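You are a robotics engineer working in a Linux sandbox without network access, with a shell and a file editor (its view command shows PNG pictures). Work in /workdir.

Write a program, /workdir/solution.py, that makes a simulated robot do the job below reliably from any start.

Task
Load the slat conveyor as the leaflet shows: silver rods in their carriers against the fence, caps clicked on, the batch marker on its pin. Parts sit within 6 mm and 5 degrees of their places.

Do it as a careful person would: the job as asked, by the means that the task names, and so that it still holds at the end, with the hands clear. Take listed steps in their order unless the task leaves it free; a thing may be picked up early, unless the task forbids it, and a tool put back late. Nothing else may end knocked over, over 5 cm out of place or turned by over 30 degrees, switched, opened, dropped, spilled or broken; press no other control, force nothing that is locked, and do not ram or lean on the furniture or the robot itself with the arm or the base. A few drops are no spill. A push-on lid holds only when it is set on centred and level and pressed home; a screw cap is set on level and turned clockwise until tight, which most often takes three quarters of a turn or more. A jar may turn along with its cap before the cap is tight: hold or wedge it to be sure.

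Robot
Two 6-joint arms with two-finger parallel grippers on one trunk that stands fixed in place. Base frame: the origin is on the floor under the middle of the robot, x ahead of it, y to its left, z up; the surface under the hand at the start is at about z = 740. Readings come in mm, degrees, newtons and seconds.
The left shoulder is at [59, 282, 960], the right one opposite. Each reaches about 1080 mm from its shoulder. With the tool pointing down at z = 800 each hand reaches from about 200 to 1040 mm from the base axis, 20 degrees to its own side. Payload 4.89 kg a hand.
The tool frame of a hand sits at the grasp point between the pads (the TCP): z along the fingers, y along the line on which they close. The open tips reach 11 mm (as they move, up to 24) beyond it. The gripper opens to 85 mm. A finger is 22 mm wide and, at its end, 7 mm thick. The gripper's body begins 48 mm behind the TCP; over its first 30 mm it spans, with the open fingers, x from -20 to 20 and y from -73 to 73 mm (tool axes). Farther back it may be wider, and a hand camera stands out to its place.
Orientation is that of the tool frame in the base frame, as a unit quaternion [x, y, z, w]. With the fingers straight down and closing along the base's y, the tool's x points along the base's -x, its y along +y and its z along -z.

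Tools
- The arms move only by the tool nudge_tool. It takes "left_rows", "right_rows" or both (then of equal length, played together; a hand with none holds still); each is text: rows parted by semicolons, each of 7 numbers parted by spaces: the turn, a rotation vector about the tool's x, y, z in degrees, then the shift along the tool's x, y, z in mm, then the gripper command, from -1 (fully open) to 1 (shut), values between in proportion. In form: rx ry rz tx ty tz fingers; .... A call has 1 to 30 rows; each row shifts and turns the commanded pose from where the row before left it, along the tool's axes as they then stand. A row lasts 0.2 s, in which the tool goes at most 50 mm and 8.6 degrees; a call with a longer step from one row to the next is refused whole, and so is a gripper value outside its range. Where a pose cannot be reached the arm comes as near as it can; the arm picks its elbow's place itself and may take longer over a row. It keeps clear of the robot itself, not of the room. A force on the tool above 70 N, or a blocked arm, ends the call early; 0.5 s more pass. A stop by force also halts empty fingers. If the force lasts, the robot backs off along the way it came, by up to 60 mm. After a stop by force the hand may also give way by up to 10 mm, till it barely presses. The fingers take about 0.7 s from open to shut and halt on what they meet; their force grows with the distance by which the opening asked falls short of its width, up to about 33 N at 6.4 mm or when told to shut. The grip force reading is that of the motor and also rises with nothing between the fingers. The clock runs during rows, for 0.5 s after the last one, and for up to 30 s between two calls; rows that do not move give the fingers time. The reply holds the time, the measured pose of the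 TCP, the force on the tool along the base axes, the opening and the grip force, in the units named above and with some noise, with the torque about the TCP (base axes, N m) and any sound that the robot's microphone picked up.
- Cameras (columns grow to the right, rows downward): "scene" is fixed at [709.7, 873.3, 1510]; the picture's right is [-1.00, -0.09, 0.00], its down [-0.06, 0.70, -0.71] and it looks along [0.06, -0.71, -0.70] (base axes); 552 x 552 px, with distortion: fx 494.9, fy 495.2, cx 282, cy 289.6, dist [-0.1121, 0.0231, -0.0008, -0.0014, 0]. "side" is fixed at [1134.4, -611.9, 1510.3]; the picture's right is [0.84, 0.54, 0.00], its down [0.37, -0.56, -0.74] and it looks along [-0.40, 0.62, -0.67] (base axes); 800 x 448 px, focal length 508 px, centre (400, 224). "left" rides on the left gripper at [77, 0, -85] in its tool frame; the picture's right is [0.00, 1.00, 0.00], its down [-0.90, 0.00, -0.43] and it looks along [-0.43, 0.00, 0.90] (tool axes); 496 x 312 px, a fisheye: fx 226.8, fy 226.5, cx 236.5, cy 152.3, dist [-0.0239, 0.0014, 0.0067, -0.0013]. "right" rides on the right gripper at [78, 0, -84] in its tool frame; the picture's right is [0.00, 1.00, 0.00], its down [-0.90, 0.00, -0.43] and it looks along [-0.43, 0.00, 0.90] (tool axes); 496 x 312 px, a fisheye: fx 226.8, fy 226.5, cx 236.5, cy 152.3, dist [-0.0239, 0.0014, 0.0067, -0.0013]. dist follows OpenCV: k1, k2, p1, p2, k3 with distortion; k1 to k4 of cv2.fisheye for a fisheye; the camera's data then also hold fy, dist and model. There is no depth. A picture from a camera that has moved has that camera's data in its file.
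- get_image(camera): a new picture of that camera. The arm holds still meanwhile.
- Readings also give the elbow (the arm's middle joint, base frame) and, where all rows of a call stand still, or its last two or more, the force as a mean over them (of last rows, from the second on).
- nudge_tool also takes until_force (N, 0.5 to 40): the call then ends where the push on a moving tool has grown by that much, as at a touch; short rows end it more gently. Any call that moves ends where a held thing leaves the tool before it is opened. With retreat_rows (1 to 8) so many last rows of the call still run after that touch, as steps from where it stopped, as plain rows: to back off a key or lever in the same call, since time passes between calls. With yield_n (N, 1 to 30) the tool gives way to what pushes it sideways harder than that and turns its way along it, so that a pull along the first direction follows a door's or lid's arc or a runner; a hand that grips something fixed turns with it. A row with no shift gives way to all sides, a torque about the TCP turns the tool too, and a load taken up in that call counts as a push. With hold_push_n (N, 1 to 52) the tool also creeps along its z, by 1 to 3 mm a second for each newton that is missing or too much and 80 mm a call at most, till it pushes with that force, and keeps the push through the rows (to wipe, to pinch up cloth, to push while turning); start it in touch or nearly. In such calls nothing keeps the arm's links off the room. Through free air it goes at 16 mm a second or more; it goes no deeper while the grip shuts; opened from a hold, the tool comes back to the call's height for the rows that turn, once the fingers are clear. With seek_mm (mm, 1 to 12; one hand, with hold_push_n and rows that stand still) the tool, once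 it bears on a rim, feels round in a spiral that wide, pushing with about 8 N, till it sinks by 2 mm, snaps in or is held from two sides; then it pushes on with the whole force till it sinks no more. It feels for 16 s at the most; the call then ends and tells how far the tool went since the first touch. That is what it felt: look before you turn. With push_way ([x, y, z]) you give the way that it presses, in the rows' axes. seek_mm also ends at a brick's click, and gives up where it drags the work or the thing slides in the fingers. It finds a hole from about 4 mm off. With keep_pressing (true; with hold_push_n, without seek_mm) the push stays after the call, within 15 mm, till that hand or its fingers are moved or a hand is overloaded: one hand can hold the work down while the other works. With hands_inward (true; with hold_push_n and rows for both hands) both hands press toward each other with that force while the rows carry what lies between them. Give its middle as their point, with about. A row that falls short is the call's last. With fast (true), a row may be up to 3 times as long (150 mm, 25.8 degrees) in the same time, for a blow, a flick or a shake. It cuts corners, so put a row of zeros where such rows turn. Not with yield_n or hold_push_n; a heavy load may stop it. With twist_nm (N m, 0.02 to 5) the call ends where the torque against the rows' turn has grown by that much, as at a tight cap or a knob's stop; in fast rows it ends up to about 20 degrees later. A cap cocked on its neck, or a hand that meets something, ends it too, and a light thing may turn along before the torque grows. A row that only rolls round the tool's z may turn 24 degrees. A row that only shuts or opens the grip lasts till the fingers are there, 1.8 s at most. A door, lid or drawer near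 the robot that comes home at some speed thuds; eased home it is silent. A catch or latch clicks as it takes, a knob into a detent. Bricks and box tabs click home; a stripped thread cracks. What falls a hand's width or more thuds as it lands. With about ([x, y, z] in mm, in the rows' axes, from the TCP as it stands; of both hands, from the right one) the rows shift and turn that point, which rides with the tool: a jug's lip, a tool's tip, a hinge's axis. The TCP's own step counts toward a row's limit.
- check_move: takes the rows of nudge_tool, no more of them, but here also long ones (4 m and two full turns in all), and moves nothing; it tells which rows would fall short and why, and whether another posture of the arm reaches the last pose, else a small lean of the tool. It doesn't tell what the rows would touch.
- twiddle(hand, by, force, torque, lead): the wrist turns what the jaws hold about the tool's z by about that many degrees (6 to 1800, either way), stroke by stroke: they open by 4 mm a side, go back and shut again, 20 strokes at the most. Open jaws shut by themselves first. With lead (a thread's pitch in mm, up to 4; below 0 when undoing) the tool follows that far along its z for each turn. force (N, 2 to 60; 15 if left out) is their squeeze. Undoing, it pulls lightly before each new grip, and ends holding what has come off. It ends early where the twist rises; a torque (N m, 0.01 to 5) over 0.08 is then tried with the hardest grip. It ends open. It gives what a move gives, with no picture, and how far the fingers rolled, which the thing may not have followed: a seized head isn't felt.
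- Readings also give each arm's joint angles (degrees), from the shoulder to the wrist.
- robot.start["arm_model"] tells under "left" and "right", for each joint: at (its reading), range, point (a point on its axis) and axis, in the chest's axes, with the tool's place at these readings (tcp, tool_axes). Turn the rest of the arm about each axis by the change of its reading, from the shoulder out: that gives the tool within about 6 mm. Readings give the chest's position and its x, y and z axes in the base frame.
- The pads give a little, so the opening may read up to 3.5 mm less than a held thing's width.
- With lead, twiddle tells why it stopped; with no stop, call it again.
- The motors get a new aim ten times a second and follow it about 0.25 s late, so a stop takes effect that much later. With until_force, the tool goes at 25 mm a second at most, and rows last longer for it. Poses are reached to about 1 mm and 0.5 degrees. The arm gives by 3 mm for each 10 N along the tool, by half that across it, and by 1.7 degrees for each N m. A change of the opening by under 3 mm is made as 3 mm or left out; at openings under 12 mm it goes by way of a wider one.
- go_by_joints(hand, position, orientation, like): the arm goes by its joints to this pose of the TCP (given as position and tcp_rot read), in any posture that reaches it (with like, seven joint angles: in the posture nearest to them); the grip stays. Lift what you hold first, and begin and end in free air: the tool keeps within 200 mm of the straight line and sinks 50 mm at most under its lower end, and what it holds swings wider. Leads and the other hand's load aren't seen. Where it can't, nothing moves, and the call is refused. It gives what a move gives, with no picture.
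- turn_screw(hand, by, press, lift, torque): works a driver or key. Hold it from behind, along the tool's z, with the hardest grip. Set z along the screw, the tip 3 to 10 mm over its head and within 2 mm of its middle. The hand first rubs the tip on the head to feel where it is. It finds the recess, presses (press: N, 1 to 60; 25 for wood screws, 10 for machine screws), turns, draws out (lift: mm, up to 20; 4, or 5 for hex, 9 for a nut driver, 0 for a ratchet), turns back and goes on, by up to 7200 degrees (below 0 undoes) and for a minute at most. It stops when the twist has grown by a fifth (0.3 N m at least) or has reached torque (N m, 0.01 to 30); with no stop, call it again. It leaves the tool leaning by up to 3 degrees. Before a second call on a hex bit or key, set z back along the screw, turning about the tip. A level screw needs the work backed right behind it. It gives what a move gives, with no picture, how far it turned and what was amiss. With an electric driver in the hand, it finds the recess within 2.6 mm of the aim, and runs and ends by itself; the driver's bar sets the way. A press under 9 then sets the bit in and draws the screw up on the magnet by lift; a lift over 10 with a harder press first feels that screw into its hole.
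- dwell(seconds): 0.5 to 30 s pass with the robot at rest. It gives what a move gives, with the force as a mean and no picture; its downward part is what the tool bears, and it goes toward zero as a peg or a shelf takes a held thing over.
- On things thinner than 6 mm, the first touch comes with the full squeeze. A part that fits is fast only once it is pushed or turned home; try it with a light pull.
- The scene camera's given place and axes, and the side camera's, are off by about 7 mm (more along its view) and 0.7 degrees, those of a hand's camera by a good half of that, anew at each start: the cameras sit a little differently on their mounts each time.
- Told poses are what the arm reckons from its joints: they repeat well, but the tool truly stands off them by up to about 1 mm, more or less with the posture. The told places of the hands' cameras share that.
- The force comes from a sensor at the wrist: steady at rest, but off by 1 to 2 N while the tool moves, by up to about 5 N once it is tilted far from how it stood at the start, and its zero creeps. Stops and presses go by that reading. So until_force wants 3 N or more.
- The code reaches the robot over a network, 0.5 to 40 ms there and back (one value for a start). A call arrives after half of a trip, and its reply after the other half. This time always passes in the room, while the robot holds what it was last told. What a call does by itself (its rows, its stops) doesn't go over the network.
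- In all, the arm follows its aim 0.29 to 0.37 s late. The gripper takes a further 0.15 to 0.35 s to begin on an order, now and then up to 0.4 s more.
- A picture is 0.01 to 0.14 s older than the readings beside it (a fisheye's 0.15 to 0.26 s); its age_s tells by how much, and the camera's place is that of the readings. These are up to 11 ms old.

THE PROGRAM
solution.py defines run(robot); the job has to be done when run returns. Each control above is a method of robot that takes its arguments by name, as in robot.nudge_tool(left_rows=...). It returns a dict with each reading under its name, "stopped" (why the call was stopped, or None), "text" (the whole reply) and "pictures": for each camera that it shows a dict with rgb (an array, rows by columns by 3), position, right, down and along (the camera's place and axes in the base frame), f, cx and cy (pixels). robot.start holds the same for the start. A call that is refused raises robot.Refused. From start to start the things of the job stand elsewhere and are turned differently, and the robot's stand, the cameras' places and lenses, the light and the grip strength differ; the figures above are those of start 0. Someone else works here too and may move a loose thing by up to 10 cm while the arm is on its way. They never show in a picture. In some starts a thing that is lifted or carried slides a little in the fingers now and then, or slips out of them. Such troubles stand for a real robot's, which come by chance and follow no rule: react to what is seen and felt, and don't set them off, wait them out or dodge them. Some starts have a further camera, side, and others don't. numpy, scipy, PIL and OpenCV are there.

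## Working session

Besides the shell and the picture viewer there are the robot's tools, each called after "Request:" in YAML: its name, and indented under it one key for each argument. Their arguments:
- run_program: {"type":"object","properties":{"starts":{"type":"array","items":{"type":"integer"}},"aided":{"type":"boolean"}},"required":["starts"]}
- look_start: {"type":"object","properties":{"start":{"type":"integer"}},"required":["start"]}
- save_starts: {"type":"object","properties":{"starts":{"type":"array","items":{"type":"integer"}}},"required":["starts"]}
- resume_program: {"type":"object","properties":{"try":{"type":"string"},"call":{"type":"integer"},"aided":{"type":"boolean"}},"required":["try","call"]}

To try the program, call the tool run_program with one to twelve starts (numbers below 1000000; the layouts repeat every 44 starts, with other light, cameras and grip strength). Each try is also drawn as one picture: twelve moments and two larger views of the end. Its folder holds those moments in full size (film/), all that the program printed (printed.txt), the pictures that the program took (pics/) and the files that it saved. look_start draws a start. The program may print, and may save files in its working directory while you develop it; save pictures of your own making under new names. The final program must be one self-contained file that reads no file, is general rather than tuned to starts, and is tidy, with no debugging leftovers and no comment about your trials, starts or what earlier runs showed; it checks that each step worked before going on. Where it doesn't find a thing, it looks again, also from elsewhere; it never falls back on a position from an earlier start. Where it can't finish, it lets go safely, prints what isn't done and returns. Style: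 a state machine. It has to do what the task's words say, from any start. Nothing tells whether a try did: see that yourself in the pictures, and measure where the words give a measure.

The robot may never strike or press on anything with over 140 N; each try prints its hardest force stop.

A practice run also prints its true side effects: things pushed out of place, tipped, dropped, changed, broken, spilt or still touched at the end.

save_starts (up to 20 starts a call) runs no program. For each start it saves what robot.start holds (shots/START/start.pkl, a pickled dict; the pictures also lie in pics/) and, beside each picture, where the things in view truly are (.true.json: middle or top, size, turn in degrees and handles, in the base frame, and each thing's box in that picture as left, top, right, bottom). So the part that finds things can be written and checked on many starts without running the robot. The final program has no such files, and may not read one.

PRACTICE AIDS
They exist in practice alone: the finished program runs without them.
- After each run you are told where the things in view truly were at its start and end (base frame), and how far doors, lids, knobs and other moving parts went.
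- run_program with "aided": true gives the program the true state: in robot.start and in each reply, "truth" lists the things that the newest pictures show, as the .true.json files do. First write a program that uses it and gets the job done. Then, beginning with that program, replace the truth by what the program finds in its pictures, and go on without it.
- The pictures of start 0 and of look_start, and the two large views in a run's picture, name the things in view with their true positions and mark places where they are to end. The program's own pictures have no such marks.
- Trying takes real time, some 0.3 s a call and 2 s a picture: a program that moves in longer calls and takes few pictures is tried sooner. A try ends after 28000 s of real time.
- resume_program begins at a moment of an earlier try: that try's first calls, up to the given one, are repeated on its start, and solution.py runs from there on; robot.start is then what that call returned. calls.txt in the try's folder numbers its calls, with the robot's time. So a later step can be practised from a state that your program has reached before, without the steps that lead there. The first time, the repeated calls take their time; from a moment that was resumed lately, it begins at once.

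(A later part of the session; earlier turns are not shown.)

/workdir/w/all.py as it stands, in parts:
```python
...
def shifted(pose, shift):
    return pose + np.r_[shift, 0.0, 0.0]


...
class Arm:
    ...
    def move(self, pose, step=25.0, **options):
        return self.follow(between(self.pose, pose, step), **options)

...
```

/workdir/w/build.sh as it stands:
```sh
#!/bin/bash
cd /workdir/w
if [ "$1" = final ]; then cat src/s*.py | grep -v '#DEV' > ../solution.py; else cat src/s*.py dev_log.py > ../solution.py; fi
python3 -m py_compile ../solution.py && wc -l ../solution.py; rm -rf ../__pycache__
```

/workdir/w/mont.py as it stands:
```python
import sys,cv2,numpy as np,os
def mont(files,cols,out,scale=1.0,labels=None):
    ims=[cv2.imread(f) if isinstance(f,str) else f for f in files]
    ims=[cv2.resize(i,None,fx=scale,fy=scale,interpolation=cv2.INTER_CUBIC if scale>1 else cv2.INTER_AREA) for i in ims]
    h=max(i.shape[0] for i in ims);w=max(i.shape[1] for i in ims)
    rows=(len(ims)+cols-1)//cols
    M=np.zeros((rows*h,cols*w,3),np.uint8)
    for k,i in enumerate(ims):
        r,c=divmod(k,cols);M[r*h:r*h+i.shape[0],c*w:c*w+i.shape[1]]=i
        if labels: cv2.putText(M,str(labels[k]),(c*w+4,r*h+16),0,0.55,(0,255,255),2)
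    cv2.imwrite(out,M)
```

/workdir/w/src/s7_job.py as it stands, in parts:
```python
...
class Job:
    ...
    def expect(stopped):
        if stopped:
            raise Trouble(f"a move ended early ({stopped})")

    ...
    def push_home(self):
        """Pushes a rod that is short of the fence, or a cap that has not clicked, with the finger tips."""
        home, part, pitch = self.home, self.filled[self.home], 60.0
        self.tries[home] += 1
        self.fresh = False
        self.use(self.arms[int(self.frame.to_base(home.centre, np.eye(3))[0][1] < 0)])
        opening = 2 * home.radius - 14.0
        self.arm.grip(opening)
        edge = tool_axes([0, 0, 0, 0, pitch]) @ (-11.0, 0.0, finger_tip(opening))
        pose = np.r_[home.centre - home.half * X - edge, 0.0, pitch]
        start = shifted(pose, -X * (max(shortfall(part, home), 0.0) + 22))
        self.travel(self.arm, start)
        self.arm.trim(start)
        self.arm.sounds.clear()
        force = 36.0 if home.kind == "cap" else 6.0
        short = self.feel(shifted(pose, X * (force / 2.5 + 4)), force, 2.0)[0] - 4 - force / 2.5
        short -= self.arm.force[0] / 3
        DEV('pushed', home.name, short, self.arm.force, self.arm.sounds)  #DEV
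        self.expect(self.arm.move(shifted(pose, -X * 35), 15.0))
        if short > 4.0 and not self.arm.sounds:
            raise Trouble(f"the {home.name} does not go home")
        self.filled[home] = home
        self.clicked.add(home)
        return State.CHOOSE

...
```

```bash
cd /workdir/runs/029_start442; awk '{printf "%s:%s%s ", $1,$2,($4=="get_image"?"P":"")}' calls.txt | cut -c1900-; echo; ls pics | grep png | tail -62 | tr '\n' ' '
```

```text
P 203:379.2 204:381.2 205:381.2P 206:382.4 207:383.4 208:385.6 209:387.7 210:390.1 211:396.6 212:398.2 213:399.3 214:400.3 215:403.3 216:404.3 217:406.1 218:407.1 219:408.4 220:410.6 221:412.0 222:418.1 223:418.1P 224:423.3 225:424.2 226:428.6 227:428.6P 228:429.9 229:432.0 230:432.0P 231:434.3 232:436.1 233:438.6 234:441.4 235:441.4P 236:443.2 237:444.2 238:445.2 239:446.3 240:451.2 241:452.5 242:454.9 243:456.5 244:456.5P 245:457.5 246:460.8 247:460.8P 248:462.1 249:464.1 250:464.1P 251:465.3 252:467.5 253:469.6 254:472.0 255:475.6 256:475.6P 257:477.4 258:481.2 259:483.8 260:484.8 261:486.9 262:488.7 263:490.1 264:490.1P 265:491.2 266:495.3 267:495.3P 268:496.8 269:498.8 270:498.9P 271:501.2 272:502.4 273:504.8 274:508.9 275:508.9P 276:510.6 277:511.7 278:512.7 279:513.7 280:514.8 281:518.5 282:521.1 283:522.2 284:523.4 285:525.2 286:526.9 287:526.9P 288:528.1 289:533.4 290:533.4P 291:534.7 292:536.7 293:536.8P 294:537.9 295:539.0 296:540.0 297:542.2 298:544.3 299:546.7 300:552.0 301:552.0P 302:553.8 303:554.8 304:555.9 305:556.9 306:557.9 307:561.8 308:564.4 309:565.5 310:566.9 311:568.7 312:570.2 313:570.2P 314:571.3 315:575.4 316:575.4P 317:577.0 318:579.0 319:579.0P 320:581.4 321:583.4 322:585.8 323:589.9 324:589.9P 325:591.7 326:595.4 327:598.0 328:599.1 329:600.9 330:602.8 331:604.2 332:604.2P 333:609.4 334:610.3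 335:615.1 336:615.1P 337:616.6 338:618.7 339:618.7P 340:621.0 341:623.0 342:625.5 343:630.7 344:630.7P 345:632.5 346:633.5 347:634.6 348:635.6 349:636.6 350:640.5 351:643.1 352:644.2 353:645.8 354:647.7 355:649.3 356:649.3P 357:650.3 358:654.0 359:654.0P 360:655.5 361:657.5 362:657.5P 363:658.7 364:660.9 365:663.0 366:665.4 367:669.1 368:669.1P 369:670.9 370:671.9 371:672.9 372:674.0 373:675.0 374:678.0 375:680.6 376:681.6 377:683.7 378:685.5 379:687.0 380:687.0P 381:688.7 382:690.4 383:691.4 384:696.2 385:697.3 386:698.1 387:699.4 388:702.0 389:703.9 390:707.5 391:707.5P 392:711.1 393:711.1P 394:713.6 395:713.6P 396:717.2 397:717.3P 398:720.1 399:720.1P 400:723.4 401:723.4P 402:728.6 403:729.5 404:732.7 405:732.7P 406:736.4 407:736.4P 408:738.8 409:738.8P 410:742.5 411:742.5P 412:745.3 413:745.3P 414:748.6 415:748.6P 416:757.8 417:759.4 418:764.7 419:765.7 420:766.8 421:767.8 422:768.8 423:773.6 424:775.0 425:776.9 426:781.4 427:781.4P 428:782.7 429:784.8 430:784.8P 431:785.9 432:788.1 433:790.0 434:792.4 435:796.9 436:796.9P 437:798.6 438:799.7 439:800.7 440:801.7 441:802.8 442:806.6 443:809.2 444:810.3 445:811.9 446:813.8 447:815.4 448:815.4P 449:816.3 450:819.6 451:819.6P 452:823.2 453:823.2P 454:825.7 455:825.7P 456:829.3 457:829.4P 458:832.2 459:832.2P 460:835.5 461:835.5P 462:840.7 463:841.5 464:844.8 465:844.8P 466:848.5 467:848.5P 468:850.9 469:850.9P 470:854.6 471:854.6P 472:857.4 473:857.4P 474:860.7 475:860.7P 476:868.7 

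209_right.png 212_right.png 234_right.png 237_right.png 240_right.png 260_right.png 264_left.png 267_left.png 273_left.png 282_left.png 285_left.png 288_left.png 295_left.png 304_left.png 307_left.png 310_left.png 315_left.png 328_left.png 331_left.png 334_left.png 343_left.png 355_left.png 358_left.png 362_left.png 367_left.png 375_left.png 380_right.png 383_right.png 388_right.png 401_right.png 404_right.png 407_right.png 413_right.png 426_right.png 437_right.png 439_right.png 441_right.png 444_right.png 446_right.png 448_right.png 452_left.png 454_left.png 456_left.png 458_left.png 460_left.png 462_left.png 475_right.png 478_right.png 484_right.png 497_right.png 500_right.png 502_right.png 504_right.png 506_right.png 508_right.png 510_right.png 515_left.png 517_left.png 519_left.png 521_left.png 523_left.png 525_left.png 
```

View /workdir/runs/029_start442/film.png

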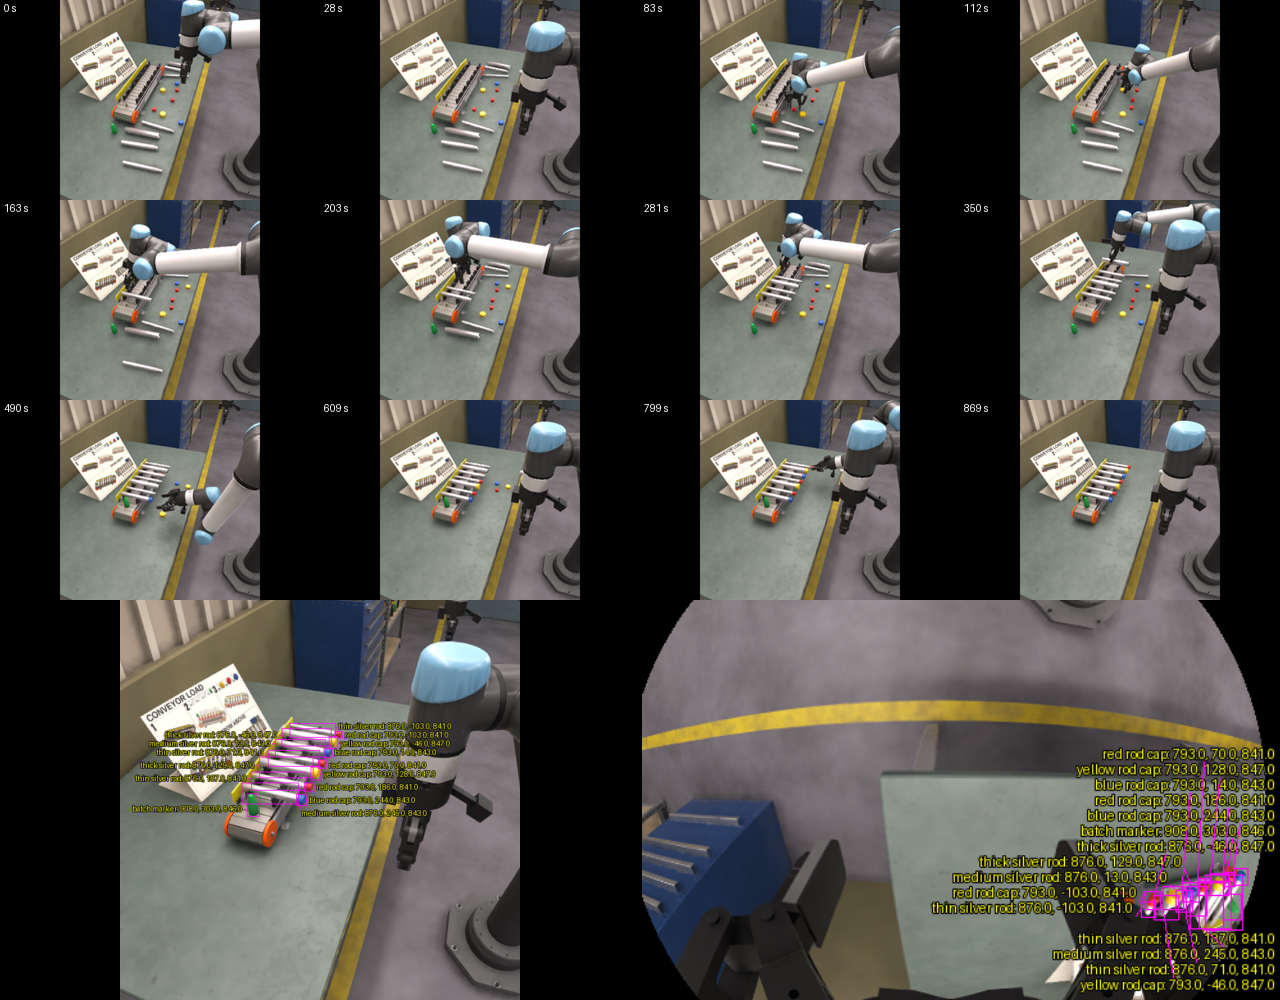

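```bash
cd /workdir/w; python3 -c "
import cv2
from mont import mont
d='/workdir/runs/029_start442/pics/'
ns=['388_right','401_right','413_right','426_right','448_right','510_right']
mont([cv2.imread(d+n+'.png')[60:300,110:370] for n in ns],3,'m1.png',1.8,ns)
"; grep -h -E "cap pushed|pushed " ../runs/028_start*/dev.txt | cut -c1-150 | head -30
```

```text
319 t570 cap pushed [11.8  0.   0.   0.   0. ] [-20.9  -0.7   1. ] [snap]
343 t609 cap pushed [8.1 0.  0.  0.  0. ] [-16.5  -0.6   2. ] [snap]
364 t644 cap pushed [12.1  0.   0.   0.   0. ] [-16.1  -0.2   0.5] [snap]
387 t679 cap pushed [11.7  0.   0.   0.   0. ] [-20.2   1.7   1.7] [snap]
415 t726 cap pushed [3.5 0.  0.  0.  0. ] [-7.9  0.7 -2.3] [snap]
444 t775 cap pushed [11.2  0.   0.   0.   0. ] [-23.6   0.7  -3.9] [snap]
468 t817 cap pushed [10.  0.  0.  0.  0.] [-19.1   0.6   0.7] [snap]
280 t531 cap pushed [10.4  0.   0.   0.   0. ] [-16.3  -0.1   1.7] [snap]
305 t573 cap pushed [0.2 0.  0.  0.  0. ] [ 1.2 -1.6  1.3] [snap]
329 t614 cap pushed [3.8 0.  0.  0.  0. ] [ 1.1 -1.6  0.6] [snap]
351 t651 cap pushed [12.1  0.   0.   0.   0. ] [-16.7   1.4   0.7] [snap]
373 t694 cap pushed [13.1  0.   0.   0.   0. ] [-23.6   0.   -1.7] [snap]
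396 t740 cap pushed [4.9 0.  0.  0.  0. ] [-2.3  0.6 -1.7] [snap]
423 t788 cap pushed [10.6  0.   0.   0.   0. ] [-16.1   0.4   1.9] [snap]
279 t502 cap pushed [1. 0. 0. 0. 0.] [-4.5  1.9  1.5] [snap]
301 t539 cap pushed [-0.2  0.   0.   0.   0. ] [-0.6  2.4  2.8] [snap]
323 t575 cap pushed [0.8 0.  0.  0.  0. ] [-2.   2.6  1.1] [snap]
346 t612 cap pushed [0.8 0.  0.  0.  0. ] [-1.6  1.9  1.5] [snap]
410 t730 cap pushed [1.7 0.  0.  0.  0. ] [-1.5  2.9  0.2] [snap]
436 t775 cap pushed [1. 0. 0. 0. 0.] [-2.4  2.2  0. ] [snap]
456 t814 cap pushed [0.9 0.  0.  0.  0. ] [-4.   2.3  1.9] [snap]
272 t511 cap pushed [1.4 0.  0.  0.  0. ] [-1.1  0.8  1. ] [snap]
292 t548 cap pushed [1.8 0.  0.  0.  0. ] [-3.2  0.7  0.5] [snap]
316 t589 cap pushed [1.6 0.  0.  0.  0. ] [-1.9  1.2  0.1] [snap]
340 t628 cap pushed [1.7 0.  0.  0.  0. ] [-1.8  0.3  1.7] [snap]
363 t671 cap pushed [0.6 0.  0.  0.  0. ] [2.3 1.6 0.8] [snap]
387 t716 cap pushed [0.7 0.  0.  0.  0. ] [ 0.9  1.3 -0.3] [snap]
411 t759 cap pushed [1.6 0.  0.  0.  0. ] [-2.4  0.9  0. ] [snap]
```

View /workdir/w/m1.png

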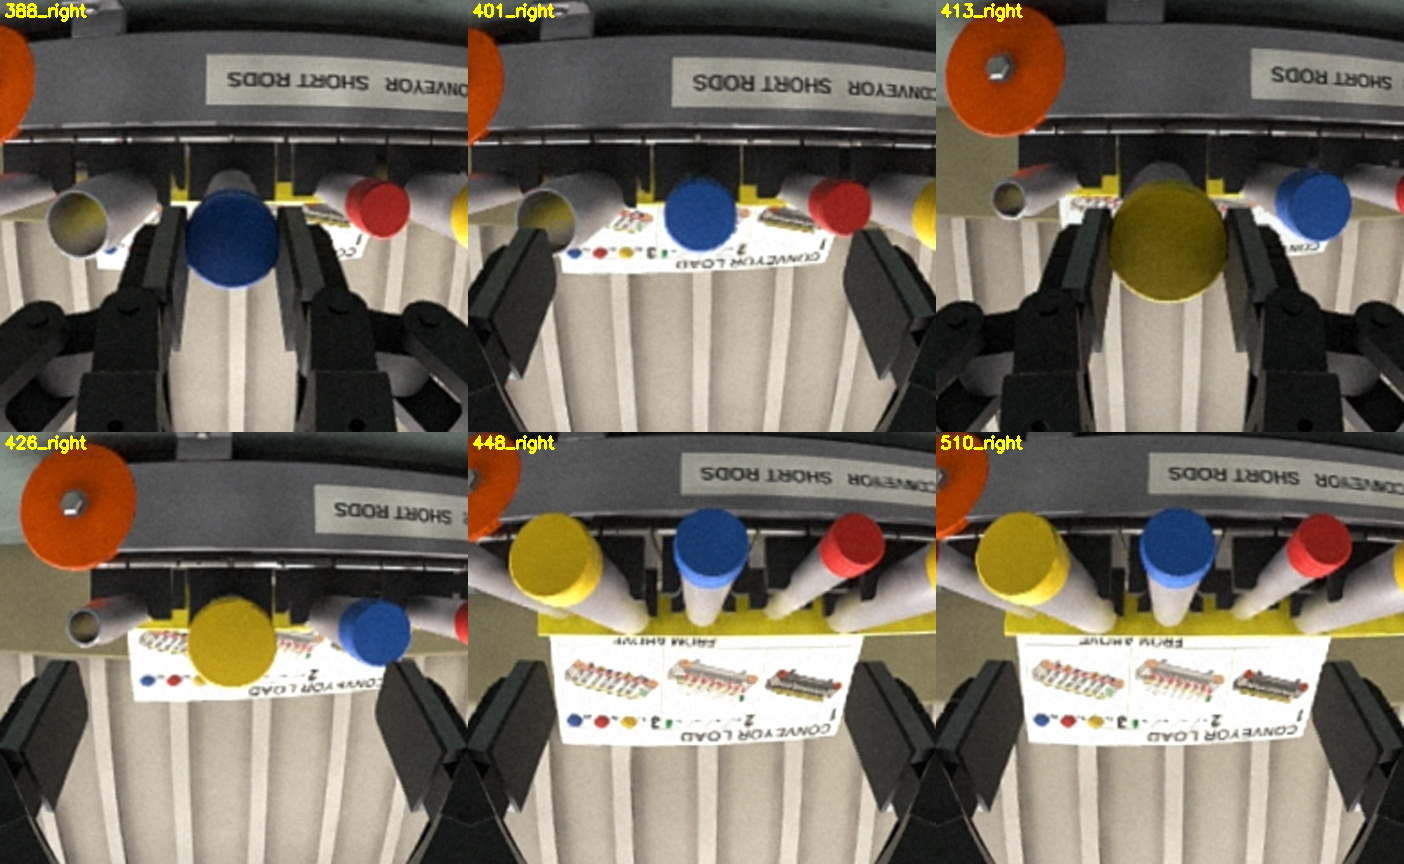

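```bash
cd /workdir/w; python3 - <<'E'
p='src/s7_job.py';s=open(p).read()
old='''        self.expect(self.arm.move(shifted(pose, -X * 35), 15.0))
'''
new='''        # The robot may stop as the tips come off the part, taking that for a lost hold.
        self.arm.move(shifted(pose, -X * 15), 15.0)
        self.expect(self.arm.move(shifted(pose, -X * 35), 15.0))
'''
assert old in s;open(p,'w').write(s.replace(old,new))
E
./build.sh
```

```text
2018 ../solution.py
```

Request:
run_program:
  starts: [442]
  aided: true

```text
start 442: the program ran to its end; ended at 783 s after 445 calls; force stops 0; side effects: none; picture: runs/030_start442/film.png
truly, at the start (base frame, mm): medium silver rod middle [771.0, -229.0, 752.0], turned -92.0 degrees; thin silver rod middle [711.0, 571.0, 750.0], turned -84.0 degrees; thick silver rod middle [784.0, 400.0, 756.0], turned 95.0 degrees; thin silver rod middle [755.0, -149.0, 750.0], turned 105.0 degrees; medium silver rod middle [767.0, 472.0, 752.0], turned -82.0 degrees; thick silver rod middle [770.0, -290.0, 756.0], turned 86.0 degrees; thin silver rod middle [723.0, 334.0, 750.0], turned -93.0 degrees; batch marker middle [925.0, 433.0, 771.0], turned 152.0 degrees; blue rod cap middle [612.0, 267.0, 749.0], turned 64.0 degrees; red rod cap middle [704.0, 6.0, 749.0], turned -136.0 degrees; yellow rod cap middle [792.0, 36.0, 749.0], turned 30.0 degrees; red rod cap middle [785.0, 219.0, 749.0], turned 100.0 degrees; blue rod cap middle [723.0, -64.0, 749.0], turned 46.0 degrees; yellow rod cap middle [725.0, 240.0, 749.0], turned 87.0 degrees; red rod cap middle [705.0, 108.0, 749.0], turned -1.0 degrees
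truly, at the end (base frame, mm): medium silver rod middle [876.0, 13.0, 843.0], turned -90.0 degrees; thin silver rod middle [876.0, 186.0, 841.0], turned -90.0 degrees; thick silver rod middle [876.0, 129.0, 847.0], turned -90.0 degrees; thin silver rod middle [876.0, -104.0, 841.0], turned -90.0 degrees; medium silver rod middle [876.0, 245.0, 843.0], turned -90.0 degrees; thick silver rod middle [876.0, -45.0, 847.0], turned -90.0 degrees; thin silver rod middle [876.0, 70.0, 841.0], turned -89.0 degrees; batch marker middle [908.0, 303.0, 846.0], turned 152.0 degrees; blue rod cap middle [793.0, 245.0, 843.0], turned 90.0 degrees; red rod cap middle [793.0, -103.0, 841.0], turned -90.0 degrees; yellow rod cap middle [793.0, -45.0, 847.0], turned -88.0 degrees; red rod cap middle [793.0, 186.0, 841.0], turned -90.0 degrees; blue rod cap middle [793.0, 14.0, 843.0], turned 90.0 degrees; yellow rod cap middle [793.0, 129.0, 847.0], turned -90.0 degrees; red rod cap middle [793.0, 69.0, 841.0], turned 91.0 degrees
```

```bash
cd /workdir/runs; d=$(ls -d 03*_start442|tail -1); grep -E "cap pushed|pushed |threaded|heard|STOP|PUSH_HOME| home .* cap" $d/dev.txt | cut -c1-140 | head -60; echo; grep -l "PUSH_HOME" 02*/dev.txt | wc -l; grep -h -E " pushed [a-z0-9]+ (cap|mm)" 02*/dev.txt | cut -c1-120 | head -20
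```

```text
250 t454 threaded marker [0. 0. 0.] 0.80 [ 0.3 -1.1  1.7]
272 t487 threaded blue cap [0. 0. 0.] 0.58 [ 0.6 -2.1 -1.3]
273 t490 heard snap
273 t490 cap pushed [12.4  0.   0.   0.   0. ] [-20.4  -2.   -1.3] [snap]
278 t496 home blue cap [ 2.4  0.3 -0.1] 1.00 46 1.00
297 t527 heard snap
297 t527 threaded red cap [0. 0. 0.] 0.28 [ 2.9 -1.  -1. ]
297 t527 cap pushed [-0.3  0.   0.   0.   0. ] [ 2.9 -1.  -1. ] [snap]
302 t533 home red cap [ 2.7 -0.9 -0.2] 0.98 46 1.00
318 t563 threaded yellow cap [0. 0. 0.] 0.28 [ 0.3 -1.4 -1.8]
319 t566 heard snap
319 t566 cap pushed [12.7  0.   0.   0.   0. ] [-17.5  -1.7  -2.3] [snap]
324 t572 home yellow cap [ 1.8  0.4 -0.1] 0.85 46 1.00
345 t605 threaded red cap [0. 0. 0.] 0.77 [-0.1 -1.5 -1. ]
346 t608 heard snap
346 t608 cap pushed [12.2  0.   0.   0.   0. ] [-20.3   0.1  -1.6] [snap]
351 t614 home red cap [ 3.2 -1.1  0.5] 1.00 46 1.00
369 t650 threaded blue cap [0. 0. 0.] 0.48 [-3.2  0.   1. ]
370 t653 heard snap
370 t653 cap pushed [12.5  0.   0.   0.   0. ] [-22.4  -1.8   0.8] [snap]
375 t659 home blue cap [3.  1.4 0.4] 0.96 46 1.00
388 t683 threaded yellow cap [0. 0. 0.] -0.11 [-2.5  0.   0.3]
389 t685 heard snap
389 t685 cap pushed [13.1  0.   0.   0.   0. ] [-23.   -0.5   0.9] [snap]
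394 t691 home yellow cap [ 2.1  0.3 -0. ] 0.83 46 1.00
411 t721 threaded red cap [0. 0. 0.] 0.48 [-3.4  0.1  0.3]
412 t724 heard snap
412 t724 cap pushed [4.3 0.  0.  0.  0. ] [-0.7  0.4  0.2] [snap]
417 t730 home red cap [3.5 0.1 0.4] 0.89 46 1.00
444 t775 home red cap [-0.3 -0.   1.1] 0.96 116 1.00
444 t775 home yellow cap [0.1 0.2 0.5] 0.79 121 1.00
444 t775 home blue cap [0.1 0.9 0.6] 0.83 126 1.00
444 t775 home red cap [-0.1 -1.5  0.3] 0.79 127 1.00
444 t775 home yellow cap [-0.8 -0.1 -0.3] 0.82 125 1.00
444 t775 home red cap [-0.5 -0.9  0.5] 0.79 126 1.00
444 t775 home blue cap [-0.3 -0.2  0.7] 0.94 126 1.00

4
456 t814 pushed blue cap 2.38 [-8.4  1.5  2.1] []
109 t209 pushed 32 mm rod -0.25 [-1.8  2.7  0.6] []
57 t121 pushed 25 mm rod 0.17 [-1.   0.1  0.5] []
87 t173 pushed 20 mm rod 0.78 [-2.   0.2  0.2] []
231 t444 pushed 32 mm rod 0.69 [-0.9 -0.8 -3.3] []
261 t501 pushed 20 mm rod 0.89 [-1.8 -0.5 -2.9] []
310 t594 pushed blue cap 1.16 [-5.  -0.2  0.4] [snap]
338 t641 pushed red cap 1.25 [-5.   0.   1.9] [snap]
365 t689 pushed yellow cap 0.99 [-4.2  0.2  1.5] [snap]
460 t861 pushed red cap 2.03 [-7.6 -1.2 -1. ] [snap]
99 t188 pushed 25 mm rod 0.32 [-3.  -0.1  0. ] []
131 t243 pushed 20 mm rod -0.20 [-2.7 -0.4 -0.3] []
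269 t481 pushed 20 mm rod -0.80 [ 0.5 -0.6 -2.1] []
323 t578 pushed blue cap 0.82 [-6.6  0.3  0.4] [snap]
350 t625 pushed red cap 0.63 [-6.6 -1.2  0.2] [snap]
382 t682 pushed yellow cap -0.40 [-3.2 -1.  -2.3] [snap]
484 t866 pushed red cap 0.35 [-4.3  0.4 -0.3] [snap]
```

```bash
cd /workdir/w; ./build.sh final; cp ../solution.py final_v3.py; md5sum ../solution.py; grep -c -i -E "DEV|dbg|truth|pickle|open\(" ../solution.py
```

```text
1917 ../solution.py
1e8565bad8fba774fe5f00c10c7b4f8d  ../solution.py
0
```

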